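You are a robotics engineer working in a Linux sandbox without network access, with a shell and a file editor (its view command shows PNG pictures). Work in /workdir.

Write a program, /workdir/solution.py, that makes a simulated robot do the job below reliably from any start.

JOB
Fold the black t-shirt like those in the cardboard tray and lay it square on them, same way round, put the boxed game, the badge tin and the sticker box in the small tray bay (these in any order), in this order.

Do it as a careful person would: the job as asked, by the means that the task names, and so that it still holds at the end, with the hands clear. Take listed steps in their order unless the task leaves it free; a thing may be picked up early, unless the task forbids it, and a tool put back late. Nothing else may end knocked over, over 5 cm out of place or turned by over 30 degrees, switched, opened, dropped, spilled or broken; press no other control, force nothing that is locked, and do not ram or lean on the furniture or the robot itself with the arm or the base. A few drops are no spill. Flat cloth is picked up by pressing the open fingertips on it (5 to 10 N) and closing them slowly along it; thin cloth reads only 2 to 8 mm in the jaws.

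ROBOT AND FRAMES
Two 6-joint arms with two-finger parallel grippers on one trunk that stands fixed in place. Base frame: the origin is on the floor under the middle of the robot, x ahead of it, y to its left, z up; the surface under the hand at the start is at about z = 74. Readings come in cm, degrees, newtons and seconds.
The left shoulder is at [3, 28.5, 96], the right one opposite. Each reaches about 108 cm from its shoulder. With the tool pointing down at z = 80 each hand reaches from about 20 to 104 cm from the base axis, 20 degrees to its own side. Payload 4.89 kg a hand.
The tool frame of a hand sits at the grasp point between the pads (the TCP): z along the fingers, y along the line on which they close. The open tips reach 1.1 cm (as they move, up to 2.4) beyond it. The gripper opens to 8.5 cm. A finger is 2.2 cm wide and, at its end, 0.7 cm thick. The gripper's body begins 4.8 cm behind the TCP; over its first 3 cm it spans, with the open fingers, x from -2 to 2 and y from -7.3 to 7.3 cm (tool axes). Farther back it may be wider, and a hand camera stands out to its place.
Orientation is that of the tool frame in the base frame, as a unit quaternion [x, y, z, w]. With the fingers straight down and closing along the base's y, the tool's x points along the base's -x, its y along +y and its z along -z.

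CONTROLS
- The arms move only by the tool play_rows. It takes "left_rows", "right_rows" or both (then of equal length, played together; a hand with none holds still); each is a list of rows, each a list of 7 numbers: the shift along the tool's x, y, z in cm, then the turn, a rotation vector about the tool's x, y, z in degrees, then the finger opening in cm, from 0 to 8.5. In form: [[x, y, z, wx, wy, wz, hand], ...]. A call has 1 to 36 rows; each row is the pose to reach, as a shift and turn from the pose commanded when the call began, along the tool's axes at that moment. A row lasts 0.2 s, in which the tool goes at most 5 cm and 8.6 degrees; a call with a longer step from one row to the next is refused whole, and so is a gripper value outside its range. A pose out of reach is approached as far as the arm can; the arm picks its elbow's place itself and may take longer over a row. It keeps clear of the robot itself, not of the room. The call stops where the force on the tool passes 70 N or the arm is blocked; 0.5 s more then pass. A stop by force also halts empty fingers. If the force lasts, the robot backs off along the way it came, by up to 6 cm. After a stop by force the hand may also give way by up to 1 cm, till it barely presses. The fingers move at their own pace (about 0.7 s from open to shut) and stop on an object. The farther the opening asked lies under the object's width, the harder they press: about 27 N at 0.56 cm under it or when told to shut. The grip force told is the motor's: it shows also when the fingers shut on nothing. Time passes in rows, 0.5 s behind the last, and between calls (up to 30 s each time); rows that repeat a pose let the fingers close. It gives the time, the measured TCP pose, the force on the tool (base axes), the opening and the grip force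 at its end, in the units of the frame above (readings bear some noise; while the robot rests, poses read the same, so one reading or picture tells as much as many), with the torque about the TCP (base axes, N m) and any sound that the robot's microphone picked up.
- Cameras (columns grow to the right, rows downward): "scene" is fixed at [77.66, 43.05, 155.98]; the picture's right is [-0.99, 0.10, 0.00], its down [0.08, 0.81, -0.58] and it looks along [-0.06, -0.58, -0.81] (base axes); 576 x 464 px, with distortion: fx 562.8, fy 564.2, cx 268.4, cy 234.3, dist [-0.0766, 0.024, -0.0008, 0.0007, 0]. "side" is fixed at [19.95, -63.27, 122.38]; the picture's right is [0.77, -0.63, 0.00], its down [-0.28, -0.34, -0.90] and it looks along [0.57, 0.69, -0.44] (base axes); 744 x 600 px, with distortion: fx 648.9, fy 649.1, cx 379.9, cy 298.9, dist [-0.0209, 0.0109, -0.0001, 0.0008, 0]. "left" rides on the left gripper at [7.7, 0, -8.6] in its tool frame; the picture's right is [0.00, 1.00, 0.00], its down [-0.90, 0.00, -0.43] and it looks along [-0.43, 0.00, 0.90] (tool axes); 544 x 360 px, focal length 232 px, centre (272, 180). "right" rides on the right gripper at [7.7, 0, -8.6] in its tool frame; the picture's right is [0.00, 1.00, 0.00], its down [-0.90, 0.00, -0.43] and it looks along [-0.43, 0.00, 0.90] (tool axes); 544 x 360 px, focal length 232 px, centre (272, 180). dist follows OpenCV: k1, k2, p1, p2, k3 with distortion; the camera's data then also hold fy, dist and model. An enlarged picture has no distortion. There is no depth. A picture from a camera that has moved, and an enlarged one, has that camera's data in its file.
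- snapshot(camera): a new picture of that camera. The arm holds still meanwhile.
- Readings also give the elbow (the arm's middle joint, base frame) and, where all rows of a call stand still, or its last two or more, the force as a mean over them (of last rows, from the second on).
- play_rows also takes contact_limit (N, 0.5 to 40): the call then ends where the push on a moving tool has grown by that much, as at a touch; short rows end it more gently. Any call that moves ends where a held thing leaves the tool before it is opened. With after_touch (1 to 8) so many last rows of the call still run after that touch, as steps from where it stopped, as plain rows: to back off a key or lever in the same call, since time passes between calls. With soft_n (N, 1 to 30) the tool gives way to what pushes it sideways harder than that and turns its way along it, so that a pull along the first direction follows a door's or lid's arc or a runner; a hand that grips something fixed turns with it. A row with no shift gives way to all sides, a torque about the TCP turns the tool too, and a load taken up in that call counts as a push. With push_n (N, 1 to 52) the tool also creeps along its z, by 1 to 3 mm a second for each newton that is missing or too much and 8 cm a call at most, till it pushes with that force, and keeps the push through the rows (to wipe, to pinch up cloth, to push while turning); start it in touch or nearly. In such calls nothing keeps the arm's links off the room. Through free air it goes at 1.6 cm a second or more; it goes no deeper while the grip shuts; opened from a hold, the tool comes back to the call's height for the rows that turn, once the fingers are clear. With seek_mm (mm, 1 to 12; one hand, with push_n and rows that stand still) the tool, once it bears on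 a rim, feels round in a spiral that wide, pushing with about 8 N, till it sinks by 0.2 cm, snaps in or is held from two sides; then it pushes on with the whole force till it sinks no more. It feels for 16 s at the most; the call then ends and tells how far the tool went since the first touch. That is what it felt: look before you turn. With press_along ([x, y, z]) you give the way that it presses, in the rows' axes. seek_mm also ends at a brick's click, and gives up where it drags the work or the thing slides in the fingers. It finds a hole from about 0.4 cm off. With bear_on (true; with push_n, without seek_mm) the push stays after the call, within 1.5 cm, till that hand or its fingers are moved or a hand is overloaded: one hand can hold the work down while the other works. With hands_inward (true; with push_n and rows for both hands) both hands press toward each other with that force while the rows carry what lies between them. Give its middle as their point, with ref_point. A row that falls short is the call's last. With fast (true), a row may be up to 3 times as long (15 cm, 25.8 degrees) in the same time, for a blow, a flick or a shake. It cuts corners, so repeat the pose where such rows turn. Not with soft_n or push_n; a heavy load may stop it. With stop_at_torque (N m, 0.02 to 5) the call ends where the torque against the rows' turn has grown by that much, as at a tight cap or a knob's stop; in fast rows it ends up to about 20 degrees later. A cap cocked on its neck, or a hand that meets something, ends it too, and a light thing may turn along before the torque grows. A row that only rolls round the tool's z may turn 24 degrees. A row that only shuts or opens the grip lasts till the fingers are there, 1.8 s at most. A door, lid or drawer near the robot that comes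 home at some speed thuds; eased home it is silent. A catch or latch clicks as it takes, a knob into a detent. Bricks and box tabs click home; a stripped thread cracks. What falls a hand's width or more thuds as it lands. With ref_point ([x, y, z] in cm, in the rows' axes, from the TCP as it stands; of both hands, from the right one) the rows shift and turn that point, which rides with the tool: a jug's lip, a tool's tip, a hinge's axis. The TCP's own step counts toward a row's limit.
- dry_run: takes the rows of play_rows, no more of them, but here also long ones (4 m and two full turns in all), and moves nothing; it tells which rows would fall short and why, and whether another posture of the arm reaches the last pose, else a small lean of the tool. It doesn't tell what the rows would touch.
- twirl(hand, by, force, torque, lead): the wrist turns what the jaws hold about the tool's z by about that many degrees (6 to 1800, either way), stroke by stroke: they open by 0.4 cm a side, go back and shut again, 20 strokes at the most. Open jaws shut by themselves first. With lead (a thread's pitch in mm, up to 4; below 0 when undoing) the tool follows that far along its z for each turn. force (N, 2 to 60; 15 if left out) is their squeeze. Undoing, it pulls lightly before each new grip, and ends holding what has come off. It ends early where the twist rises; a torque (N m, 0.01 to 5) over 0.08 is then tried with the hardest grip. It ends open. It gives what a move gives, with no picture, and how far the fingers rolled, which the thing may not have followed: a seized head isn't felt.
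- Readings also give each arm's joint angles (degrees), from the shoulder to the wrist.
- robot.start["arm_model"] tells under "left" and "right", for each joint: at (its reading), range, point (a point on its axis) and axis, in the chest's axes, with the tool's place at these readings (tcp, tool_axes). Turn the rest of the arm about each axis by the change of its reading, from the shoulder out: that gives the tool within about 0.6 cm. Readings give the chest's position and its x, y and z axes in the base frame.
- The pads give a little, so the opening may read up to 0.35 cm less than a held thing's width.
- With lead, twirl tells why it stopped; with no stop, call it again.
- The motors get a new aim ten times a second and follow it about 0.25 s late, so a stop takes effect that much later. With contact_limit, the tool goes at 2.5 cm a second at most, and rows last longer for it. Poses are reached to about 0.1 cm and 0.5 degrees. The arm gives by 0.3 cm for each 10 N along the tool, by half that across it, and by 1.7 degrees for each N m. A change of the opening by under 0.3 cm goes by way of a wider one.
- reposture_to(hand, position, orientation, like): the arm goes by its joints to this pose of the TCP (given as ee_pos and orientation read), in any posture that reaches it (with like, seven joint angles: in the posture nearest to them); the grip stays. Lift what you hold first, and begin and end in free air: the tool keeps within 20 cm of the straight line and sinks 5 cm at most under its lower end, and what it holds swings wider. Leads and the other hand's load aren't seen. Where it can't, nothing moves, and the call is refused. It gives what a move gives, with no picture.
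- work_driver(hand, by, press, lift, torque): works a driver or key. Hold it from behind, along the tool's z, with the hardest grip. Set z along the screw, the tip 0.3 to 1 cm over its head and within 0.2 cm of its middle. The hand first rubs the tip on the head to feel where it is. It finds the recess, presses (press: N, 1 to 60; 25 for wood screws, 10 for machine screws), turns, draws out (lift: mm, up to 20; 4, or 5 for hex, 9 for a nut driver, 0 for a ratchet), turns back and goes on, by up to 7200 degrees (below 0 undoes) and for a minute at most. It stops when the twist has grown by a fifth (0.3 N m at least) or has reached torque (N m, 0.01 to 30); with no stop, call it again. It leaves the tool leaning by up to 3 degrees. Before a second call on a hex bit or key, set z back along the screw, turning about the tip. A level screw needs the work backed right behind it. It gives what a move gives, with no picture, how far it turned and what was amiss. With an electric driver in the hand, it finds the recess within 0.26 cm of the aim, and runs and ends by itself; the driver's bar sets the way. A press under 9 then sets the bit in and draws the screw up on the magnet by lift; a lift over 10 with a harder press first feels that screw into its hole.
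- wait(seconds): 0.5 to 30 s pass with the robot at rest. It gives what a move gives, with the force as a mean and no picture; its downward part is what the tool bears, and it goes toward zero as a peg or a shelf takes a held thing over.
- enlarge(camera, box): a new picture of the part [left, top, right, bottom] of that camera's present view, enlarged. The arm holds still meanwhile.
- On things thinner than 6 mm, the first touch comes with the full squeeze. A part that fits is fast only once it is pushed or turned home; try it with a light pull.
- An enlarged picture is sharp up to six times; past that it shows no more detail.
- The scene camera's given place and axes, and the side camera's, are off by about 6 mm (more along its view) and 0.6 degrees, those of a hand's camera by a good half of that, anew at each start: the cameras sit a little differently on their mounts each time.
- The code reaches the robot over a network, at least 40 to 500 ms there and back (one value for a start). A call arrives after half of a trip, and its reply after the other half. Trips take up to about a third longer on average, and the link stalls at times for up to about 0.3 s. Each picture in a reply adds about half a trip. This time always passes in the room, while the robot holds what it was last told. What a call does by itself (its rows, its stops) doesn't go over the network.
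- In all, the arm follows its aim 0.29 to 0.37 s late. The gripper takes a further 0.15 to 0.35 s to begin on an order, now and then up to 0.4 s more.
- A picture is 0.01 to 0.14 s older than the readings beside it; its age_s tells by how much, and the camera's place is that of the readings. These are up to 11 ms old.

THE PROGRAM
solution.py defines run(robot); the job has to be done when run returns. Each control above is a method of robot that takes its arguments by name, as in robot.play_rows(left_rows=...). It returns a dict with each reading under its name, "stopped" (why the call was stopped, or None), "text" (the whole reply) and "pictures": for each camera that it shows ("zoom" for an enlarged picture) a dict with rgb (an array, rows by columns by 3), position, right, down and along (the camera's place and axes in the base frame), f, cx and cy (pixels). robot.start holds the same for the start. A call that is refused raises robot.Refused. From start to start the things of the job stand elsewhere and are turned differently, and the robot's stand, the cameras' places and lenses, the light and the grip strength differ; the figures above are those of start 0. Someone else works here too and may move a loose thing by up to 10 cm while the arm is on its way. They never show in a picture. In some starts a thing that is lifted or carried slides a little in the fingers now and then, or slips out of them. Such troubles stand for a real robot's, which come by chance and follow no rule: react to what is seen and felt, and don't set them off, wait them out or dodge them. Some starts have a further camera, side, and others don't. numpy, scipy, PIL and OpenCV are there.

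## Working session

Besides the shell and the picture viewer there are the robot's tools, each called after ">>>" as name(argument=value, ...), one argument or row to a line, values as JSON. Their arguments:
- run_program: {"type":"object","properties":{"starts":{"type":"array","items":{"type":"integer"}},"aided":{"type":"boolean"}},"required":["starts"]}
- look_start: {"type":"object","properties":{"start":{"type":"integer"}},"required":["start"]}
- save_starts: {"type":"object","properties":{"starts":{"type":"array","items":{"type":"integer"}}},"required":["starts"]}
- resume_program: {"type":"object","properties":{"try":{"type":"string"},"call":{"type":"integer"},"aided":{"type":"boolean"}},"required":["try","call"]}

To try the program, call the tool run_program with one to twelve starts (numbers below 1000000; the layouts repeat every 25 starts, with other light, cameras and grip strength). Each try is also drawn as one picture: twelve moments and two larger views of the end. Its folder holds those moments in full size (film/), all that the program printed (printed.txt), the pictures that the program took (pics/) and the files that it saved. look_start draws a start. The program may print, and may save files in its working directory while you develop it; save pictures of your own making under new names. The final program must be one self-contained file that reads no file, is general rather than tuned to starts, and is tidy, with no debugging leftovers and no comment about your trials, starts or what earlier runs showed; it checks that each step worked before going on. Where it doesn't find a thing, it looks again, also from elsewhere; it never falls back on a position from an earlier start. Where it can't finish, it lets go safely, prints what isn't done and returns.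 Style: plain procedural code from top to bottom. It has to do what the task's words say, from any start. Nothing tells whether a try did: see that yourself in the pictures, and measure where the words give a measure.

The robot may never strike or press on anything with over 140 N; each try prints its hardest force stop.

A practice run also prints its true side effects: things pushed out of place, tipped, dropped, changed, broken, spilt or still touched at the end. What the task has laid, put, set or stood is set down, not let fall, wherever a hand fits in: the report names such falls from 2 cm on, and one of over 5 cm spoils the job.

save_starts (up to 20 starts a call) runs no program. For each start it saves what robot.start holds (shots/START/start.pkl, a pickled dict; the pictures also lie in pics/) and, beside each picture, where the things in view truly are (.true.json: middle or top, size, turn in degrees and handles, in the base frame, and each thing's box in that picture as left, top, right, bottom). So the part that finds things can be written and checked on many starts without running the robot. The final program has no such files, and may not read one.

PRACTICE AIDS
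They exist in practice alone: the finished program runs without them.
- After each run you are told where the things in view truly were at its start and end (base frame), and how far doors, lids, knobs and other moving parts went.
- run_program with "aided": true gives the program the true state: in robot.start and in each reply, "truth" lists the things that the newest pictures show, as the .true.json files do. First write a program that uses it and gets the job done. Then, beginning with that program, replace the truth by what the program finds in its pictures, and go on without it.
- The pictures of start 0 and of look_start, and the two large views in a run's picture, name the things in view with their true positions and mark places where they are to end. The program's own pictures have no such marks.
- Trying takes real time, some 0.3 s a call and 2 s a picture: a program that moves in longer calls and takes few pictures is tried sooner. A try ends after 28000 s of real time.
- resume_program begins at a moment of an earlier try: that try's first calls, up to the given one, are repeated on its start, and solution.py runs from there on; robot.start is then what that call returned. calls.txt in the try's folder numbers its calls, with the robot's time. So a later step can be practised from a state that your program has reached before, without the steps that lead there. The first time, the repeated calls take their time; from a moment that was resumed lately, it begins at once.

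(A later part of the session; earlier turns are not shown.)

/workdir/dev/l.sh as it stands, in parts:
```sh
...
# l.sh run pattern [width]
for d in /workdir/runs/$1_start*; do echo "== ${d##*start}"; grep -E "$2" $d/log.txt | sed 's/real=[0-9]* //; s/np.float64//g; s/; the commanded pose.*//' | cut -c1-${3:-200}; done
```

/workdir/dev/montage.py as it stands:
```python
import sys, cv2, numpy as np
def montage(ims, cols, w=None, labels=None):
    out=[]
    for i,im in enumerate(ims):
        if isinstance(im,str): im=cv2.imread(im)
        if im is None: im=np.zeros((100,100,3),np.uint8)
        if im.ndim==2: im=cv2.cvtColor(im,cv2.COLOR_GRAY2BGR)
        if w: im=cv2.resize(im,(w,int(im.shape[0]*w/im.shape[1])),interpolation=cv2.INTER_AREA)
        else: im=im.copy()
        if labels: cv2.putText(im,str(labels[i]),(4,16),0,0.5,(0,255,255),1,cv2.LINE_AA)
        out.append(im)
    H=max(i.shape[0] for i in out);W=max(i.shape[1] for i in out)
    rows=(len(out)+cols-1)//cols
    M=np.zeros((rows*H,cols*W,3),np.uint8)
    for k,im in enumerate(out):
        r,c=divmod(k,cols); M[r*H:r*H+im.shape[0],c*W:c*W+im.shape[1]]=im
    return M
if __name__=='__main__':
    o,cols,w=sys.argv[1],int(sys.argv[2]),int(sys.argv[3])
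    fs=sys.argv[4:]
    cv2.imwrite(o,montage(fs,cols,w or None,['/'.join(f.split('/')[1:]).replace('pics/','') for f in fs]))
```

View /workdir/view/out.png

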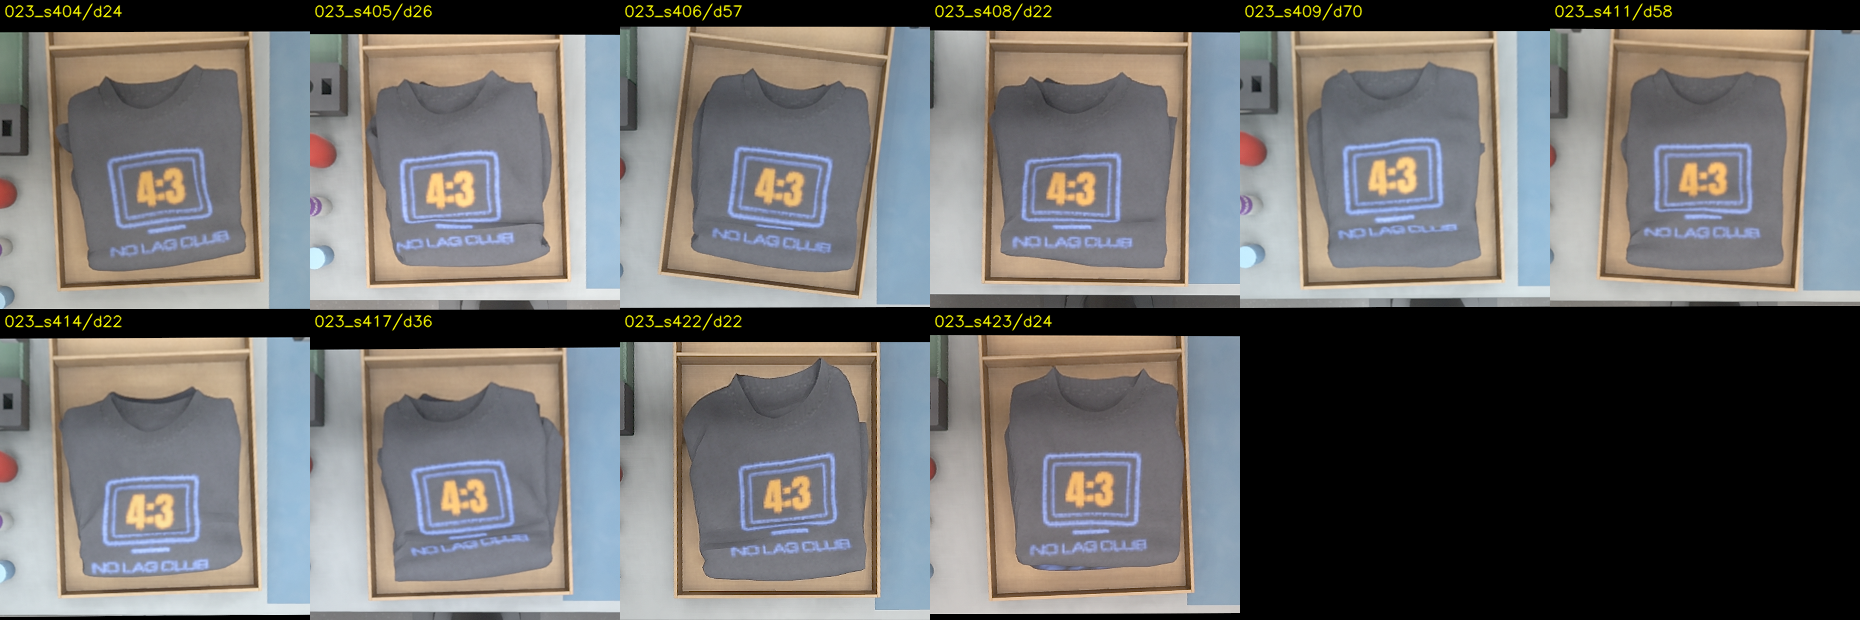

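```bash
cd /workdir && awk '/^end /{f=1} f' runs/023_start414/log.txt | grep -v '^PIC' | sed 's/real=[0-9]* //; s/np.float64//g; s/; the commanded pose.*//' | grep -v '^\[go_to\]' | cut -c1-230 | head -120
```

```text
end [37.65, 8.94, 3.53] [36.84, 9.28, 4.5] 21.44 19.89 0.81 88.06 [-4.87, 1.18]
tray [44.1, 9.61, 2.06] 0.17 TRUE [44.8, 9.6, 75.4] -88.0
boxed game (0.12, [68.8, -10.8, 144.7], 7.4) (0.28, [68.3, -10.0, 139.5], 7.4) (0.29, [68.8, -10.8, 136.8], 5.6) (0.31, [69.3, -11.4, 142.0], 5.6) TRUE [69.4, -10.8, 77.7] -36.0
sticker box (0.11, [72.1, 6.6, 123.5], 3.0) (0.16, [72.3, 6.5, 121.7], 3.0) (0.21, [71.9, 6.6, 123.6], 3.6) (0.26, [72.2, 6.5, 118.6], 3.6) TRUE [72.8, 6.4, 75.5] 120.0
badge tin (0.06, [76.7, 16.9, 9.6], 2.7) TRUE [77.2, 17.0, 75.3] -84.0
boxed game (0.02, [69.7, -11.1, 143.9], 7.4) (0.02, [69.7, -11.1, 143.9], 7.4) (0.02, [69.7, -11.1, 143.9], 7.4) (0.48, [69.7, -11.1, 143.7], 5.6) TRUE [69.4, -10.8, 77.7] -36.0
plan boxed game -1.86 left 323.94 0 2.4 [59.36, 2.65] -87.94
boxed game (0.08, [68.9, -10.6, 144.2], 7.4) (0.12, [68.7, -10.4, 143.7], 7.4) (0.24, [68.5, -10.3, 143.3], 7.4) (0.25, [69.3, -10.9, 144.0], 5.6) TRUE [69.4, -10.8, 77.7] -36.0
[pick_up] t=196.8 n=2 l:[68.9, -10.6, 9.4] e0.1 F[-0.1, -1.1, 0.0] w4.62 g0.1 
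[pick_up] t=199.5 n=10 l:[68.5, -10.5, 4.9] e0.4 F[-0.6, 0.3, -0.5] w4.62 g0.1 
[pick_up] t=203.1 n=3 l:[68.5, -10.5, 4.6] e0.0 F[-0.3, 0.2, -0.3] w2.36 g22.8 
[pick_up] t=204.2 n=2 l:[68.6, -10.4, 6.1] e0.1 F[-0.2, -0.4, -1.0] w2.36 g23.0 
load boxed game 0.7 -0.6
VAR 30 0.5
[dbg_item_drop] t=209.4 n=12 l:[63.0, -2.3, 15.4] e0.2 F[-0.6, -0.8, 0.2] w3.36 g0.1 
[let_go] t=211.5 n=5 l:[63.1, -2.4, 23.3] e0.3 F[-0.4, 0.1, 0.0] w5.17 g0.0 
boxed game (0.2, [58.4, -7.8, 158.7], 2.4) (0.22, [58.4, -7.7, 159.3], 2.4) (0.24, [58.5, -8.0, 158.0], 2.4) (0.57, [58.0, -6.6, 51.2], 7.4) TRUE [58.9, -8.0, 75.2] -21.0
sticker box (0.11, [72.0, 6.6, 123.1], 3.0) (0.16, [72.3, 6.5, 120.9], 3.0) (0.21, [71.8, 6.6, 123.2], 3.6) (0.26, [72.1, 6.5, 118.2], 3.6) TRUE [72.8, 6.4, 75.5] 120.0
badge tin (0.06, [76.6, 16.9, 145.1], 2.7) TRUE [77.2, 17.0, 75.3] -84.0
boxed game (0.15, [59.2, -8.2, 159.1], 2.4) (0.15, [59.2, -8.2, 159.1], 2.4) (0.15, [59.2, -8.2, 159.1], 2.4) (0.65, [59.2, -8.2, 70.5], 7.4) TRUE [58.9, -8.0, 75.2] -21.0
plan boxed game 6.44 right 429.08 0 5.6 [59.32, 3.65] 92.06
boxed game (0.18, [58.7, -8.1, 160.5], 2.4) (0.21, [58.7, -8.2, 160.7], 2.4) (0.24, [58.7, -8.3, 160.9], 2.4) (0.43, [58.1, -10.4, 69.7], 7.4) TRUE [58.9, -8.0, 75.2] -21.0
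[pick_up] t=221.6 n=2 r:[58.7, -8.1, 9.6] e0.1 F[-0.1, 0.7, 0.0] w7.78 g0.0 
[pick_up] t=225.7 n=17 r:[58.5, -8.2, 1.5] e0.2 F[0.0, -0.6, -0.6] w7.78 g0.1 
[pick_up] t=229.9 n=3 r:[58.5, -8.2, 1.0] e0.0 F[0.3, -0.8, 3.2] w5.56 g23.1 
[pick_up] t=231.0 n=2 r:[58.5, -8.1, 2.4] e0.2 F[-0.7, 0.0, -0.6] w5.56 g22.7 
load boxed game -0.3 0.2
[carry] t=235.4 n=10 r:[59.5, 3.7, 4.7] e0.3 F[0.0, 0.5, 0.0] w5.56 g22.9 
[lower] t=238.8 n=14 r:[59.5, 3.6, 1.4] e0.8 F[-0.4, 0.7, 0.6] w5.56 g22.4 stopped in row 14 (right hand): the force on the tool changed by as much as was asked
[let_go] t=240.9 n=5 r:[59.4, 3.4, 9.3] e0.2 F[-0.7, -0.5, 0.6] w7.37 g0.0 
boxed game (0.19, [59.0, 3.9, 181.0], 2.4) (0.2, [59.0, 3.9, 180.9], 2.4) (0.21, [59.0, 3.9, 180.6], 2.4) (0.6, [58.5, 4.4, 84.2], 7.4) TRUE [59.5, 3.9, 75.6] 1.0
sticker box (0.11, [72.0, 6.5, 122.6], 3.0) (0.17, [72.3, 6.5, 120.5], 3.0) (0.21, [71.8, 6.6, 122.7], 3.6) (0.26, [72.1, 6.5, 118.2], 3.6) TRUE [72.8, 6.4, 75.5] 120.0
badge tin (0.06, [76.6, 16.9, 24.9], 2.7) TRUE [77.2, 17.0, 75.3] -84.0
sticker box (0.1, [73.1, 6.7, 120.4], 3.0) (0.1, [73.1, 6.7, 120.4], 3.0) (0.25, [73.1, 6.7, 120.6], 3.6) (0.25, [73.1, 6.7, 120.6], 3.6) TRUE [72.8, 6.4, 75.5] 120.0
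plan sticker box 3.65 right 390.42 0 5.2 [58.8, 18.14] 92.06
sticker box (0.09, [72.7, 6.4, 120.6], 3.0) (0.17, [72.8, 6.5, 120.1], 3.0) (0.19, [72.5, 6.3, 121.6], 3.6) (0.25, [72.6, 6.4, 120.8], 3.6) TRUE [72.8, 6.4, 75.5] 120.0
[pick_up] t=252.0 n=2 r:[72.8, 6.4, 9.5] e0.1 F[-0.3, 0.0, -0.2] w7.43 g0.1 
[pick_up] t=255.9 n=16 r:[72.6, 6.6, 1.5] e0.2 F[-0.6, -0.5, 0.9] w7.43 g0.0 
[pick_up] t=260.1 n=3 r:[72.7, 6.6, 1.0] e0.0 F[0.8, -1.4, -0.5] w5.18 g22.7 
[pick_up] t=261.2 n=2 r:[72.7, 6.7, 2.3] e0.2 F[0.0, 0.2, -0.9] w5.18 g22.7 
load sticker box 0.8 0.4
VAR 31 0.4
[dbg_item_drop] t=266.2 n=11 r:[66.3, 11.7, 11.9] e0.3 F[1.1, 0.1, 0.4] w6.2 g0.1 
[let_go] t=268.3 n=5 r:[66.5, 11.7, 19.9] e0.2 F[0.2, -0.5, 0.8] w8.01 g0.0 
boxed game (0.19, [59.0, 3.9, 181.4], 2.4) (0.2, [59.0, 3.9, 181.2], 2.4) (0.21, [59.0, 3.9, 180.9], 2.4) (0.59, [58.5, 4.4, 84.4], 7.4) TRUE [59.5, 3.9, 75.6] 1.0
sticker box (0.22, [68.7, 9.9, 78.2], 5.2) (0.24, [69.1, 9.9, 165.5], 5.2) (0.3, [69.4, 9.9, 169.6], 3.0) (0.39, [69.7, 9.9, 168.8], 3.0) TRUE [69.7, 9.8, 76.6] 162.0
badge tin (0.06, [76.6, 16.9, 18.1], 2.7) TRUE [77.2, 17.0, 75.3] -84.0
sticker box (0.22, [70.0, 10.1, 163.6], 5.2) (0.22, [70.0, 10.1, 163.6], 5.2) (0.42, [70.1, 10.0, 71.9], 3.0) (0.42, [70.1, 10.0, 71.9], 3.0) TRUE [69.7, 9.8, 76.6] 162.0
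plan sticker box 6.32 left 343.64 0 3.6 [58.78, 18.64] -87.94
sticker box (0.22, [68.9, 10.0, 73.5], 5.2) (0.22, [69.2, 10.0, 164.1], 5.2) (0.23, [69.8, 9.8, 163.5], 3.0) (0.29, [69.9, 9.7, 163.5], 3.0) TRUE [69.7, 9.8, 76.6] 162.0
[pick_up] t=281.1 n=14 l:[69.0, 10.2, 9.3] e0.2 F[0.1, 0.4, 0.1] w5.87 g0.0 
[pick_up] t=284.6 n=14 l:[69.0, 10.0, 2.9] e0.1 F[-0.9, 1.2, 2.6] w5.87 g0.9 
[pick_up] t=288.2 n=3 l:[69.0, 10.0, 2.7] e0.2 F[-1.6, 0.5, 9.9] w3.02 g23.1 
[pick_up] t=289.3 n=2 l:[69.0, 10.0, 3.7] e0.4 F[0.1, -0.2, 0.2] w3.02 g22.5 
load sticker box 3.0 -3.1
[lower] t=292.8 n=11 l:[68.9, 9.9, 2.7] e2.1 F[0.6, -0.5, 0.6] w3.02 g22.7 stopped in row 6 (left hand): the force on the tool changed by as much as was asked
[let_go] t=295.1 n=5 l:[68.9, 9.9, 10.8] e0.3 F[0.1, 0.6, 0.7] w5.79 g0.0 
boxed game (0.19, [59.4, 3.8, 180.8], 2.4) (0.2, [59.4, 3.8, 0.5], 2.4) (0.22, [59.5, 3.8, 180.2], 2.4) (0.58, [58.9, 4.3, 83.6], 7.4) TRUE [59.9, 3.8, 75.6] 1.0
sticker box (0.23, [68.0, 10.1, 72.6], 5.2) (0.26, [68.4, 10.1, 162.7], 5.2) (0.33, [68.7, 10.1, 168.7], 3.0) (0.41, [68.9, 10.1, 162.5], 3.0) TRUE [68.9, 10.0, 76.6] -48.0
badge tin (0.06, [76.6, 16.9, 3.4], 2.7) TRUE [77.2, 17.0, 75.3] -84.0
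badge tin (0.06, [77.5, 17.2, 5.3], 2.7) TRUE [77.2, 17.0, 75.3] -84.0
plan badge tin 4.69 right 180 -10 4.9 [58.8, 18.14] 92.06
badge tin (0.07, [77.4, 16.8, 90.4], 2.7) TRUE [77.2, 17.0, 75.3] -84.0
[pick_up] t=306.4 n=2 r:[76.0, 16.7, 9.4] e0.1 F[0.3, 0.2, 0.5] w7.12 g0.1 
[pick_up] t=310.4 n=16 r:[77.7, 16.7, 1.4] e0.3 F[0.1, 0.4, -0.4] w7.07 g0.0 
[pick_up] t=314.5 n=3 r:[77.7, 16.7, 0.9] e0.0 F[0.0, -0.9, 0.6] w4.82 g23.4 
[pick_up] t=315.7 n=2 r:[77.7, 16.8, 2.3] e0.2 F[0.4, 0.2, -0.6] w4.82 g22.7 
load badge tin 0.1 0.1
VAR 29 0.9
[dbg_item_drop] t=322.2 n=19 r:[60.2, 18.2, 11.8] e0.2 F[-0.2, -0.1, 0.0] w5.86 g0.1 heard: thud
[let_go] t=324.4 n=5 r:[60.1, 18.7, 19.7] e0.3 F[0.3, 0.1, -0.1] w7.71 g0.0 
boxed game (0.18, [59.4, 3.8, 181.0], 2.4) (0.19, [59.4, 3.8, 0.8], 2.4) (0.21, [59.5, 3.7, 0.5], 2.4) (0.59, [58.9, 4.3, 84.1], 7.4) TRUE [59.9, 3.8, 75.6] 1.0
sticker box (0.22, [68.0, 10.1, 78.0], 5.2) (0.27, [68.4, 10.1, 163.3], 5.2) (0.32, [68.7, 10.1, 169.1], 3.0) (0.4, [68.9, 10.1, 168.3], 3.0) TRUE [68.9, 10.0, 76.6] -48.0
badge tin (0.07, [59.7, 18.7, 22.8], 2.7) TRUE [60.1, 18.6, 75.7] -152.0
sticker box (0.22, [69.1, 10.2, 160.8], 5.2) (0.22, [69.1, 10.2, 160.8], 5.2) (0.4, [69.2, 10.2, 70.7], 3.0) (0.4, [69.2, 10.2, 70.7], 3.0) TRUE [68.9, 10.0, 76.6] -48.0
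plan sticker box 13.65 left 250.76 0 3.0 [59.0, 12.64] -87.94
sticker box (0.19, [68.8, 9.9, 74.3], 3.0) (0.21, [68.7, 9.7, 74.5], 3.0) (0.25, [69.0, 10.5, 165.7], 5.2) (0.25, [69.1, 10.8, 165.0], 5.2) TRUE [68.9, 10.0, 76.6] -48.0
[pick_up] t=337.5 n=14 l:[68.8, 10.0, 9.9] e0.4 F[-0.4, -0.6, 0.5] w5.18 g0.1 left hand out of reach, approached as far as the arm can: row 13 (row 13: joint 6 at its end (1 is at the shoulder); short by 0.1 cm and 4.0 degrees)
[pick_up] t=339.4 n=15 l:[68.7, 9.8, 7.4] e4.7 F[-0.3, -0.1, -0.6] w5.18 g0.0 left hand out of reach, approached as far as the arm can: row 6 (row 6: joint 6 at its end (1 is at the shoulder); short by 0.5 cm and 1.0 degrees)
[let_go] t=341.1 n=5 l:[68.6, 9.7, 14.8] e0.1 F[0.2, 0.3, 0.2] w5.18 g0.0 
boxed game (0.2, [59.4, 3.8, 0.8], 2.4) (0.21, [59.4, 3.8, 180.1], 2.4) (0.22, [59.4, 3.8, -0.1], 2.4) (0.58, [58.9, 4.3, 84.0], 7.4) TRUE [59.9, 3.8, 75.6] 1.0
sticker box (0.23, [68.0, 10.1, 168.2], 5.2) (0.28, [68.4, 10.1, 163.4], 5.2) (0.34, [68.7, 10.1, 169.4], 3.0) (0.41, [68.9, 10.1, 78.5], 3.0) TRUE [68.9, 10.0, 76.6] -48.0
badge tin (0.07, [59.7, 18.7, 7.8], 2.7) TRUE [60.1, 18.6, 75.7] -152.0
sticker box (0.21, [69.1, 10.2, 161.9], 5.2) (0.21, [69.1, 10.2, 161.9], 5.2) (0.39, [69.2, 10.2, 70.6], 3.0) (0.39, [69.2, 10.2, 70.6], 3.0) TRUE [68.9, 10.0, 76.6] -48.0
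plan sticker box 22.65 left 251.91 0 3.0 [59.0, 12.64] -87.94
sticker box (0.2, [68.8, 9.9, 74.7], 3.0) (0.21, [68.7, 9.7, 74.9], 3.0) (0.25, [68.9, 10.4, 166.1], 5.2) (0.26, [69.1, 10.7, 165.5], 5.2) TRUE [68.9, 10.0, 76.6] -48.0
[pick_up] t=353.4 n=14 l:[69.0, 9.9, 9.6] e0.2 F[0.5, 0.1, 0.1] w5.2 g0.1 left hand out of reach, approached as far as the arm can: row 13 (row 13: joint 6 at its end (1 is at the shoulder); short by 0.1 cm and 4.0 degrees)
[pick_up] t=355.4 n=14 l:[68.9, 9.7, 7.1] e4.4 F[0.2, 0.3, -0.6] w5.2 g0.0 left hand out of reach, approached as far as the arm can: row 6 (row 6: joint 6 at its end (1 is at the shoulder); short by 0.6 cm and 1.0 degrees)
[let_go] t=357.1 n=5 l:[68.5, 9.6, 14.4] e0.5 F[-0.4, 0.1, -0.1] w5.2 g0.0 
boxed game (0.19, [59.4, 3.8, 180.8], 2.4) (0.2, [59.4, 3.8, 0.6], 2.4) (0.21, [59.5, 3.7, 180.3], 2.4) (0.59, [58.9, 4.3, 83.7], 7.4) TRUE [59.9, 3.8, 75.6] 1.0
sticker box (0.22, [68.0, 10.1, 77.3], 5.2) (0.27, [68.4, 10.1, 162.6], 5.2) (0.33, [68.7, 10.1, 168.4], 3.0) (0.41, [68.9, 10.1, 167.6], 3.0) TRUE [68.9, 10.0, 76.6] -48.0
badge tin (0.07, [59.7, 18.7, 67.3], 2.7) TRUE [60.1, 18.6, 75.7] -152.0
sticker box (0.21, [69.2, 10.2, 160.5], 5.2) (0.21, [69.2, 10.2, 160.5], 5.2) (0.39, [69.2, 10.2, 70.5], 3.0) (0.39, [69.2, 10.2, 70.5], 3.0) TRUE [68.9, 10.0, 76.6] -48.0
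plan sticker box 31.74 left 250.52 0 3.0 [59.0, 12.64] -87.94
sticker box (0.2, [68.8, 10.0, 73.6], 3.0) (0.21, [68.7, 9.8, 73.9], 3.0) (0.24, [69.0, 10.5, 165.7], 5.2) (0.25, [69.1, 10.8, 164.6], 5.2) TRUE [68.9, 10.0, 76.6] -48.0
[pick_up] t=374.0 n=36 l:[68.5, 10.0, 9.6] e0.4 F[1.2, -0.7, 0.3] w5.23 g0.1 
[pick_up] t=375.3 n=4 l:[68.9, 10.1, 9.5] e0.2 F[0.4, -0.3, -0.7] w5.23 g0.1 left hand out of reach, approached as far as the arm can: row 3 (row 3: joint 6 at its end (1 is at the shoulder); short by 0.2 cm and 4.0 degrees)
[pick_up] t=377.1 n=14 l:[69.0, 10.3, 7.5] e4.8 F[0.5, -0.3, -0.2] w5.23 g0.1 left hand out of reach, approached as far as the arm can: row 5 (row 5: joint 6 at its end (1 is at the shoulder); short by 0.5 cm and 1.0 degrees)
[let_go] t=378.8 n=5 l:[68.7, 10.4, 15.0] e0.3 F[-0.1, -1.3, -0.3] w5.23 g0.0 
boxed game (0.2, [59.4, 3.8, 0.7], 2.4) (0.21, [59.4, 3.8, 0.5], 2.4) (0.23, [59.5, 3.7, 179.6], 2.4) (0.58, [58.9, 4.3, 83.7], 7.4) TRUE [59.9, 3.8, 75.6] 1.0
sticker box (0.23, [68.0, 10.1, 78.6], 5.2) (0.27, [68.3, 10.1, 167.0], 5.2) (0.34, [68.7, 10.1, 170.0], 3.0) (0.41, [68.8, 10.1, 78.0], 3.0) TRUE [68.9, 10.0, 76.6] -48.0
badge tin (0.07, [59.7, 18.7, 147.7], 2.7) TRUE [60.1, 18.6, 75.7] -152.0
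sticker box (0.22, [69.1, 10.2, 161.2], 5.2) (0.22, [69.1, 10.2, 161.2], 5.2) (0.4, [69.2, 10.2, 71.0], 3.0) (0.4, [69.2, 10.2, 71.0], 3.0) TRUE [68.9, 10.0, 76.6] -48.0
plan sticker box 31.16 left 341.2 0 3.6 [59.0, 12.64] -87.94
sticker box (0.22, [68.1, 10.3, 74.5], 5.2) (0.23, [68.4, 10.2, 163.4], 5.2) (0.23, [69.0, 10.0, 162.2], 3.0) (0.29, [69.1, 9.9, 161.7], 3.0) TRUE [68.9, 10.0, 76.6] -48.0
[pick_up] t=392.1 n=14 l:[68.1, 10.4, 9.5] e0.1 F[-0.3, -0.3, 0.0] w5.8 g0.0 
[pick_up] t=395.7 n=14 l:[68.1, 10.3, 2.6] e0.1 F[0.1, 0.1, -0.5] w5.8 g0.0 
[pick_up] t=403.8 n=3 l:[68.2, 10.2, 2.5] e0.2 F[1.2, -0.7, 3.6] w3.6 g22.4 
[pick_up] t=405.0 n=2 l:[68.2, 10.3, 3.6] e0.4 F[-1.9, -1.5, -3.3] w3.6 g22.7 
load sticker box 3.1 -0.7
[lower] t=408.1 n=10 l:[68.2, 10.3, 2.9] e2.3 F[-0.3, -1.2, -2.9] w3.58 g22.5 stopped in row 5 (left hand): the force on the tool changed by as much as was asked
[let_go] t=410.3 n=5 l:[68.1, 10.4, 10.9] e0.2 F[0.2, 0.5, -0.6] w5.77 g0.2 
boxed game (0.19, [58.9, 4.8, 170.1], 2.4) (0.2, [58.9, 4.8, 169.9], 2.4) (0.21, [58.9, 4.8, 169.7], 2.4) (0.59, [58.4, 5.3, 72.1], 7.4) TRUE [59.4, 4.8, 75.6] -10.0
sticker box (0.2, [68.0, 10.1, 170.0], 5.2) (0.33, [68.4, 10.1, 169.3], 5.2) (0.39, [68.7, 10.1, 80.2], 3.0) (0.41, [68.9, 10.1, 80.2], 3.0) TRUE [68.8, 10.0, 76.6] -12.0
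badge tin (0.08, [62.0, 19.4, 67.6], 2.7) TRUE [62.4, 19.3, 75.7] -163.0
```

```bash
cd /workdir && for s in 404 401; do echo "=== $s"; awk '/TROUBLE forced/{f=1} f' runs/023_start$s/log.txt | sed 's/real=[0-9]* //; s/np.float64//g; s/; the commanded pose.*//' | grep -v '^\[go_to\]' | cut -c1-200 | head -34; done
```

```text
=== 404
TROUBLE forced
PIC 25 look_with
PIC 26 look_with
PIC 27 <genexpr>
bare 0.0
[pinch] t=231.5 n=32 r:[65.9, -53.8, 4.4] e3.4 F[-0.8, 1.4, 2.9] w5.03 g0.4 stopped in row 28 (right hand): the force on the tool changed by as much as was asked
[pinch] t=235.6 n=10 r:[66.0, -53.6, 3.3] e0.7 F[0.5, -0.8, 0.3] w0.01 g19.4 
[let_go] t=238.2 n=5 r:[66.0, -53.8, 11.2] e0.1 F[-0.1, 0.0, 0.1] w5.0 g0.2 
PIC 28 look_with
PIC 29 look_with
PIC 30 <genexpr>
bare 0.0
[pinch] t=256.1 n=32 r:[65.7, -53.8, 4.4] e3.4 F[-0.7, 0.7, 1.4] w5.01 g0.0 stopped in row 28 (right hand): the force on the tool changed by as much as was asked
[pinch] t=260.1 n=10 r:[65.8, -53.7, 3.4] e0.7 F[0.9, 0.4, 0.0] w0.0 g22.1 
[let_go] t=262.9 n=5 r:[65.6, -53.7, 11.2] e0.2 F[-0.3, -0.9, 0.4] w5.02 g0.1 
PIC 31 look_with
PIC 32 look_with
PIC 33 <genexpr>
bare 0.0
[pinch] t=280.5 n=32 r:[67.6, -56.9, 4.4] e3.4 F[0.0, 1.6, 1.6] w5.0 g0.0 stopped in row 28 (right hand): the force on the tool changed by as much as was asked
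[pinch] t=284.5 n=10 r:[67.7, -56.8, 4.4] e0.4 F[0.0, 0.4, 5.0] w0.03 g17.5 
[let_go] t=288.5 n=5 r:[67.6, -56.9, 11.9] e0.3 F[0.8, -0.4, 0.3] w4.99 g0.0 
PIC 34 look_with
   TRUE [[58.5, 28.1, 79.0], [59.5, 16.1, 79.9], [54.4, 20.7, 80.9], [54.8, 19.5, 79.0]] [63.0, 19.9, 78.7] 0.29 82.2
neck [65.5, -54.39, 90.87] 0.27
PIC 35 <genexpr>
bare 0.0
[pinch] t=298.2 n=16 r:[66.3, -53.7, 4.4] e3.4 F[0.3, 0.3, 2.0] w5.02 g0.0 stopped in row 12 (right hand): the force on the tool changed by as much as was asked
TROUBLE not down
[pinch] t=299.6 n=2 r:[66.5, -53.7, 8.9] e0.1 F[-0.3, -0.2, -0.1] w5.02 g0.0 
PIC 36 look_with
   TRUE [[58.5, 28.1, 79.0], [59.5, 16.1, 79.9], [54.4, 20.7, 80.9], [54.8, 19.5, 79.0]] [63.0, 19.9, 78.7] 0.29 82.2
PIC 37 look_with
   TRUE [[58.5, 28.1, 79.0], [59.5, 16.1, 79.9], [54.4, 20.7, 80.9], [54.8, 19.5, 79.0]] [63.0, 19.9, 78.7] 0.29 82.2
=== 401
TROUBLE forced drop
PIC 24 look_with
PIC 25 look_with
PIC 26 <genexpr>
bare 0.0
[pinch] t=219.9 n=32 r:[60.3, -6.5, 2.8] e1.8 F[-0.7, 0.0, 1.4] w5.06 g0.4 stopped in row 31 (right hand): the force on the tool changed by as much as was asked
[pinch] t=224.0 n=10 r:[60.3, -6.4, 1.5] e0.9 F[0.7, -0.2, 0.0] w0.0 g16.8 
[let_go] t=226.6 n=5 r:[60.2, -6.4, 9.4] e0.1 F[0.3, -0.2, -1.0] w5.07 g0.1 
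PIC 27 look_with
PIC 28 look_with
PIC 29 <genexpr>
bare 0.0
[pinch] t=244.3 n=31 r:[58.5, -6.2, 1.3] e0.7 F[-0.4, 1.8, 1.7] w4.99 g0.0 
[pinch] t=248.5 n=10 r:[58.6, -6.1, 0.5] e0.4 F[-1.3, 0.9, 6.1] w0.01 g18.6 
[let_go] t=252.4 n=5 r:[58.7, -6.1, 7.9] e0.4 F[-0.6, 0.0, 0.1] w5.04 g0.0 
PIC 30 look_with
PIC 31 look_with
PIC 32 <genexpr>
bare 0.0
[pinch] t=269.3 n=32 r:[59.0, -6.5, 2.2] e1.2 F[0.0, -1.1, 1.8] w5.04 g0.1 stopped in row 32 (right hand): the force on the tool changed by as much as was asked
[pinch] t=272.7 n=10 r:[59.1, -6.4, 0.9] e0.9 F[-0.8, 0.6, -0.5] w0.0 g17.3 
[let_go] t=276.0 n=5 r:[59.2, -6.2, 8.6] e0.3 F[0.5, -0.3, -0.6] w5.03 g0.1 
PIC 33 look_with
   TRUE [[53.0, 16.3, 78.3], [49.4, -4.6, 77.6], [53.6, 9.3, 75.8], [51.3, 6.4, 79.4]] [53.0, 8.2, 74.6] 0.2 87.2
PIC 34 look_with
   TRUE [[53.0, 16.3, 78.3], [49.4, -4.6, 77.6], [53.6, 9.3, 75.8], [51.3, 6.4, 79.4]] [53.0, 8.2, 74.6] 0.2 87.2
PIC 35 look_with
   TRUE [[53.0, 16.3, 78.3], [49.4, -4.6, 77.6], [53.6, 9.3, 75.8], [51.3, 6.4, 79.4]] [53.0, 8.2, 74.6] 0.2 87.2
TROUBLE the t-shirt was not found
PIC 36 look_with
   TRUE [[53.0, 16.3, 78.3], [49.4, -4.6, 77.6], [53.6, 9.3, 75.8], [51.3, 6.4, 79.4]] [53.0, 8.2, 74.6] 0.2 87.2
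PIC 37 look_with
   TRUE [[53.0, 16.3, 78.3], [49.4, -4.6, 77.6], [53.6, 9.3, 75.8], [51.3, 6.4, 79.4]] [53.0, 8.2, 74.6] 0.2 87.2
PIC 38 look_with
```

```bash
cd /workdir && python - <<'E'
import pickle,glob
s=pickle.load(open(sorted(glob.glob('shots/*/start.pkl'))[0],'rb'))
for h in ('left','right'):
    print(h, s['arm_model'][h]['range'], s['arm_model'][h]['at'])
E
cat dev/show.py dev/plan.py
```

```text
left [[-170.0, 170.0], [-95.0, 112.0], [0.0, 0.0], [2.0, 164.0], [-66.0, 273.0], [-170.0, 170.0], [-175.0, 175.0]] [12.66, 4.83, 0.0, 100.49, 105.32, 90.0, 12.66]
right [[-170.0, 170.0], [-95.0, 112.0], [0.0, 0.0], [2.0, 164.0], [-66.0, 273.0], [-170.0, 170.0], [-175.0, 175.0]] [10.36, 2.82, 0.0, 103.95, 106.77, 90.0, 10.36]
import sys,glob,pickle,cv2,numpy as np
sys.path.insert(0,'/workdir/dev')
from montage import montage
o,cols,w=sys.argv[1],int(sys.argv[2]),int(sys.argv[3])
lut=(255*(np.arange(256)/255)**0.7).astype(np.uint8)
ims=[];L=[]
for pat in sys.argv[4:]:
    for f in sorted(glob.glob('/workdir/runs/'+pat)):
        if f.endswith('pkl'): im=np.ascontiguousarray(pickle.load(open(f,'rb'))['rgb'][...,::-1])
        else: im=cv2.imread(f)
        ims.append(lut[im]); L.append(f.split('runs/')[1][:-4].replace('start','s'))
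cv2.imwrite('/workdir/view/'+o+'.png',montage(ims,cols,w or None,L))
# plan.py cols 'glob'... : rectified, cropped views of the shirt in dumped pictures
import sys,glob,pickle,cv2,numpy as np
sys.path.insert(0,'/workdir/dev')
from montage import montage
for f in ('core','see'): exec(open(f'/workdir/dev/{f}.py').read())
def log(*a): pass
lut=(255*(np.arange(256)/255)**0.6).astype(np.uint8)
cols,w=int(sys.argv[1]),int(sys.argv[2]); ims=[];L=[]
for pat in sys.argv[3:]:
    for f in sorted(glob.glob('/workdir/runs/'+pat)):
        if not f.endswith('pkl'): continue
        p=pickle.load(open(f,'rb')); state.update(mat=p['mat'],tray=p['tray'])
        hgt=p['position'][2]-74
        if hgt>65:
            s=shirt_in(p); c=(GRID[s].min(0)+GRID[s].max(0))/2; r=max(16,np.ptp(GRID[s],axis=0).max()/2+3); z=0.4
        else: c=placed((-5,0),p['tray']); r=18; z=5.5
        u=np.linspace(r,-r,w); X,Y=np.meshgrid(c[0]+u,c[1]+u,indexing='ij')
        px=project(p,np.dstack([X,Y,np.full(X.shape,74+z)])).astype(np.float32)
        im=lut[cv2.remap(np.ascontiguousarray(p['rgb'][...,::-1]),px,None,cv2.INTER_CUBIC)]
        ims.append(im); L.append(f.split('runs/')[1][:-4].replace('start','s').split('_look')[0])
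cv2.imwrite('/workdir/view/out.png',montage(ims,cols,None,L))
```

```bash
cd /workdir && python dev/show.py a 3 600 '023_start404/d25_*' '023_start404/d26_*' '023_start404/d27_*' '023_start401/d24_*' '023_start401/d25_*' '023_start401/d26_*'
```

```text
(no output)
```

View /workdir/view/a.png

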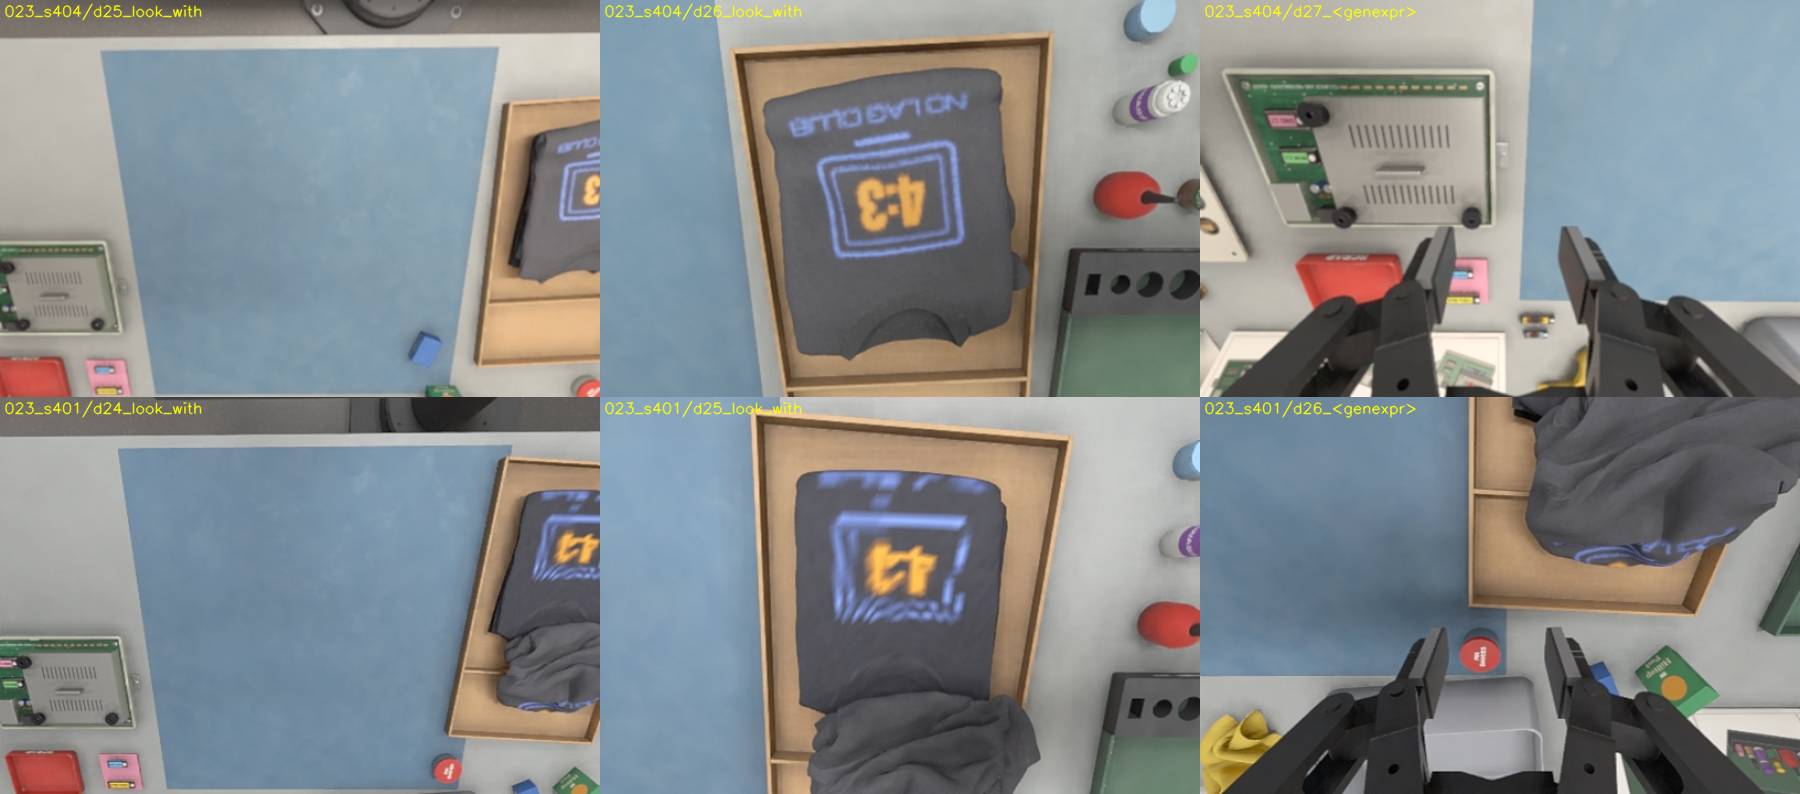

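```bash
cd /workdir && for s in 410 411 409; do echo "=== $s"; grep -B7 -E 'TROUBLE (the arm|it slipped)' runs/023_start$s/log.txt | sed 's/real=[0-9]* //; s/np.float64//g; s/; the commanded pose.*//' | grep -v '^\[go_to\]\|^PIC\|^bare' | cut -c1-330 | head -14; done
```

```text
=== 410
[pinch] t=323.3 n=26 l:[51.5, -39.1, 1.0] e0.1 F[0.5, 1.0, -0.1] w4.01 g0.0 r:[65.8, -56.1, 1.2] e0.2 F[0.1, -0.7, 1.5] w4.03 g0.2 
[pinch] t=332.5 n=10 l:[51.6, -39.3, 0.3] e0.6 F[-2.1, -1.9, 6.1] w0.34 g43.9 r:[65.9, -56.1, 0.5] e0.5 F[-1.6, -1.3, 6.8] w0.62 g9.8 
[pinch] t=335.1 n=4 r:[65.9, -56.1, 0.6] e0.1 F[-1.2, -2.8, 5.8] w0.35 g43.5 
[carry] t=338.7 n=13 l:[37.9, -24.7, 39.8] e0.5 F[0.6, 0.0, -0.4] w0.34 g43.2 r:[65.5, -24.7, 39.8] e0.2 F[-0.2, -0.3, 0.0] w0.35 g43.8 
[spread_out] t=340.8 n=17 l:[35.6, -24.6, 39.7] e5.7 F[2.9, -0.3, -0.9] w0.34 g44.4 r:[68.1, -24.6, 39.8] e6.0 F[-2.3, 0.8, -1.3] w0.35 g44.2 stopped in row 7 (left hand): the force on the tool changed by as much as was asked
[carry] t=342.6 n=17 l:[35.7, -26.3, 27.7] e39.4 F[1.3, 0.0, -1.6] w0.34 g43.6 r:[67.4, -27.2, 26.8] e37.6 F[-1.4, -0.5, -0.2] w0.35 g43.9 left hand out of reach, approached as far as the arm can: row 5 (row 5: the arm would meet the other arm; short by 1.3 cm and 1.0 degrees)
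TROUBLE the arm did not get there
=== 411
[pinch] t=216.0 n=27 l:[33.1, -26.4, 1.1] e0.1 F[1.2, -0.2, -0.1] w3.97 g0.4 r:[55.3, -32.6, 1.0] e0.1 F[0.4, -0.4, 1.7] w4.05 g0.6 
[pinch] t=224.5 n=10 l:[33.4, -26.5, 0.4] e0.5 F[0.6, 0.1, 6.3] w0.5 g6.3 r:[55.4, -32.5, 0.8] e0.0 F[0.2, -1.0, 6.2] w0.8 g20.2 
[pinch] t=227.4 n=4 l:[33.4, -26.5, 0.4] e0.2 F[-0.2, 0.0, 3.4] w0.33 g24.3 
[carry] t=230.3 n=11 l:[37.4, -19.6, 40.1] e0.1 F[3.4, 1.2, -0.6] w0.26 g23.7 r:[65.5, -19.3, 39.7] e0.5 F[-3.1, -1.6, -0.6] w0.8 g20.6 
[spread_out] t=231.6 n=17 l:[37.0, -19.5, 40.1] e7.6 F[4.9, -0.2, -0.6] w0.26 g23.7 r:[66.0, -19.3, 39.9] e7.8 F[-4.3, -0.6, -0.3] w0.8 g20.5 stopped in row 4 (left hand): the force on the tool changed by as much as was asked
[carry] t=233.1 n=17 l:[37.3, -19.7, 28.9] e41.3 F[3.1, -0.1, 0.7] w0.26 g23.6 r:[65.4, -19.6, 29.4] e41.2 F[-3.9, 0.0, 0.1] w0.79 g20.1 right hand out of reach, approached as far as the arm can: row 4 (row 4: the arm would meet the other arm; short by 0.4 cm and 1.0 degrees)
TROUBLE the arm did not get there
=== 409
[pinch] t=299.7 n=27 l:[36.0, -26.8, 0.9] e0.2 F[-0.6, -0.3, 0.2] w4.01 g0.0 r:[55.1, -28.4, 1.1] e0.1 F[0.7, -0.8, 2.5] w4.07 g0.1 
[pinch] t=309.6 n=10 l:[36.3, -26.9, 0.4] e0.4 F[1.2, 0.7, 6.8] w0.33 g29.1 r:[55.2, -28.4, 0.5] e0.3 F[-1.1, -2.2, 5.9] w0.67 g8.0 
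[pinch] t=312.1 n=4 r:[55.2, -28.4, 0.6] e0.1 F[-0.2, -1.9, 1.7] w0.62 g6.5 
[carry] t=315.9 n=11 l:[37.6, -15.0, 39.6] e0.4 F[0.7, 0.4, 0.1] w0.33 g28.9 r:[65.4, -15.4, 39.9] e0.4 F[0.6, -0.1, -0.1] w0.51 g3.9 
[spread_out] t=318.8 n=17 l:[33.5, -14.9, 39.6] e4.0 F[0.9, 0.0, -0.5] w0.33 g28.5 r:[70.1, -15.1, 40.0] e4.2 F[0.3, 0.0, 0.0] w0.0 g23.7 stopped in row 11 (right hand): the held thing left the tool
TROUBLE it slipped out of the fingers
```

```bash
cd /workdir && for s in 411; do awk '/^end /{f=1} f' runs/023_start$s/log.txt | sed 's/real=[0-9]* //; s/np.float64//g; s/; the commanded pose.*//; s/: the force on the tool changed.*//' | grep -E '^(plan|load|\[dbg|\[lower|\[pick_up|\[carry)' | cut -c1-140 | head -50; awk '/^end /{f=1} f' runs/023_start$s/log.txt | tail -8 | cut -c1-200; done
```

```text
plan boxed game 0.17 left 372.95 0 5.6 [59.57, 8.68] -93.35
[pick_up] t=560.9 n=2 l:[75.8, 21.2, 9.5] e0.1 F[0.0, 0.2, -0.6] w7.84 g0.1 
[pick_up] t=563.4 n=9 l:[75.8, 21.3, 5.2] e0.1 F[-0.2, -0.4, -0.7] w7.84 g0.1 
[pick_up] t=567.6 n=3 l:[75.8, 21.3, 4.6] e0.0 F[-0.1, 0.3, 0.2] w5.5 g23.6 
[pick_up] t=568.7 n=2 l:[75.8, 21.3, 6.0] e0.1 F[0.2, -0.1, -0.9] w5.5 g23.3 
load boxed game 0.4 0.2
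[dbg_item_drop] t=575.1 n=17 l:[65.0, 12.7, 15.6] e0.2 F[0.3, 0.2, 0.0] w6.54 g0.0 
plan boxed game 21.06 left 354.36 0 5.6 [59.51, 7.69] -93.35
plan sticker box 0.05 left 347.02 0 5.2 [58.66, -6.79] -93.35
[pick_up] t=596.8 n=2 l:[69.8, -2.8, 9.6] e0.1 F[0.5, 0.1, -0.2] w7.42 g0.0 
[pick_up] t=600.9 n=17 l:[69.8, -2.8, 1.5] e0.1 F[0.7, 0.2, -0.3] w7.42 g0.1 
[pick_up] t=605.0 n=3 l:[69.9, -2.7, 1.0] e0.0 F[-0.3, -0.3, -0.1] w5.18 g23.3 
[pick_up] t=606.0 n=2 l:[69.9, -2.7, 2.4] e0.1 F[-0.3, -0.3, -1.1] w5.18 g23.5 
load sticker box 0.5 -0.3
[dbg_item_drop] t=611.5 n=14 l:[61.5, -5.8, 6.7] e0.1 F[-0.2, 0.5, 0.5] w6.2 g0.0 
plan badge tin -0.07 right 0 0 4.9 [59.6, 9.18] 86.65
[pick_up] t=623.9 n=2 r:[71.9, 8.5, 9.5] e0.2 F[0.0, 0.4, 0.2] w7.12 g0.1 
[pick_up] t=628.0 n=17 r:[72.0, 8.7, 1.4] e0.1 F[0.1, 0.3, -0.3] w7.12 g0.1 
[pick_up] t=632.0 n=3 r:[72.0, 8.7, 1.0] e0.0 F[-0.1, -0.6, 2.0] w4.9 g23.6 
[pick_up] t=633.1 n=2 r:[72.0, 8.8, 2.4] e0.1 F[-0.1, -1.0, -0.2] w4.9 g24.1 
load badge tin 1.2 -0.1
[dbg_item_drop] t=637.8 n=10 r:[69.1, 8.9, 11.9] e0.1 F[-0.4, 0.7, -0.2] w5.99 g0.1 
plan badge tin 2.41 right 100 0 4.9 [59.6, 9.18] 86.65
[pick_up] t=652.9 n=2 r:[69.0, 7.6, 9.6] e0.1 F[-0.1, 0.4, 0.2] w7.13 g0.2 
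[pick_up] t=656.8 n=17 r:[68.9, 7.6, 2.9] e1.3 F[-0.8, -0.3, 0.3] w7.17 g0.6 stopped in row 17 (right hand)
[pick_up] t=657.7 n=1 r:[68.9, 7.6, 3.7] e0.0 F[0.0, -0.7, 0.1] w7.1 g0.0 
[pick_up] t=661.5 n=3 r:[68.9, 7.6, 2.8] e0.0 F[0.1, -1.0, -0.3] w0.0 g18.8 
plan boxed game 29.65 left 354.86 0 5.6 [59.51, 7.69] -93.35
[pick_up] t=677.0 n=13 l:[57.5, 13.3, 9.4] e0.1 F[0.3, 0.0, -0.2] w7.79 g0.1 
[pick_up] t=679.3 n=16 l:[57.6, 13.2, 6.2] e4.6 F[0.3, 1.0, 1.0] w7.79 g0.1 stopped in row 9 (left hand)
[pick_up] t=680.2 n=1 l:[57.6, 13.3, 7.0] e0.0 F[0.0, 0.2, 1.0] w7.79 g0.1 
plan boxed game 38.95 left 354.77 0 5.6 [59.51, 7.69] -93.35
plan badge tin 4.14 right 60 0 4.9 [59.6, 9.18] 86.65
[pick_up] t=703.5 n=2 r:[68.7, 7.6, 9.3] e0.2 F[0.8, 0.2, -0.5] w7.15 g0.1 
[pick_up] t=707.2 n=16 r:[68.7, 7.5, 2.8] e1.3 F[0.4, -0.3, 1.9] w7.17 g0.2 stopped in row 16 (right hand)
[pick_up] t=708.1 n=1 r:[68.6, 7.5, 3.6] e0.1 F[0.4, 0.3, 0.2] w7.14 g0.0 
[pick_up] t=711.9 n=3 r:[68.6, 7.5, 2.7] e0.0 F[-0.2, -0.3, 0.4] w0.01 g19.1 
plan badge tin 5.47 right 140 0 4.9 [59.6, 9.18] 86.65
[pick_up] t=727.7 n=2 r:[68.9, 7.8, 9.4] e0.1 F[0.5, 0.6, -0.2] w7.12 g0.0 
[pick_up] t=731.3 n=16 r:[68.8, 7.9, 2.8] e1.3 F[1.3, 0.5, 1.5] w7.12 g0.3 stopped in row 15 (right hand)
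[pick_up] t=732.2 n=1 r:[68.8, 7.9, 3.6] e0.0 F[-0.6, 0.1, 0.9] w7.12 g0.1 
[pick_up] t=736.2 n=3 r:[68.8, 7.9, 2.8] e0.0 F[-0.5, -0.5, 0.9] w0.0 g19.3 
plan boxed game 47.77 left 354.73 0 5.6 [59.51, 7.69] -93.35
plan boxed game 57.09 left 354.56 0 5.6 [59.51, 7.69] -93.35
[pick_up] t=760.9 n=13 l:[57.5, 13.1, 9.5] e0.1 F[0.5, 0.0, 0.7] w7.81 g0.1 
[pick_up] t=763.2 n=16 l:[57.5, 13.2, 6.2] e4.6 F[0.0, -0.4, 0.6] w7.81 g0.0 stopped in row 9 (left hand)
[pick_up] t=764.1 n=1 l:[57.5, 13.2, 6.9] e0.1 F[-0.3, -0.3, 0.1] w7.81 g0.1 
plan badge tin 10.69 right 0 0 4.9 [59.6, 9.18] 86.65
[pick_up] t=777.3 n=2 r:[68.4, 7.7, 9.5] e0.2 F[0.0, -0.3, 0.3] w7.06 g0.0 
[pick_up] t=781.4 n=17 r:[68.4, 7.5, 1.4] e0.1 F[0.3, -0.6, 0.2] w7.06 g0.1 
[pick_up] t=821.2 real=2938 n=1 r:[68.7, 7.1, 3.6] e0.1 F[-0.4, -0.2, 0.5] w7.09 g0.1 
[pick_up] t=825.4 real=2942 n=3 r:[68.7, 7.1, 2.7] e0.0 F[0.1, 0.9, 0.4] w0.02 g19.3 
[let_go] t=827.9 real=2944 n=5 r:[68.7, 7.2, 11.2] e0.1 F[0.2, -0.4, -0.8] w7.14 g0.0 
[go_to] t=831.0 real=2948 n=8 l:[63.3, 0.6, 35.8] e0.1 F[-0.3, 0.6, 0.1] w8.53 g0.1 r:[43.7, -40.7, 35.8] e0.4 F[-0.1, 1.0, 0.3] w8.51 g0.0 
PIC 112 look_with
boxed game (0.22, [59.7, 13.0, 86.0], 2.4) (0.24, [59.7, 12.9, 86.0], 2.4) (0.27, [59.6, 12.8, 85.9], 2.4) (0.48, [59.1, 12.1, -6.6], 7.4) TRUE [59.4, 12.9, 77.3] -93.0
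sticker box (0.18, [61.1, -6.8, 16.8], 3.0) (0.22, [61.2, -6.9, 16.8], 3.0) (0.26, [61.0, -6.7, 17.1], 3.6) (0.3, [61.1, -6.8, 17.4], 3.6) TRUE [61.1, -6.3, 77.0] -161.0
badge tin (0.07, [68.4, 7.1, 4.0], 2.7) TRUE [68.5, 7.6, 75.3] -34.0
```

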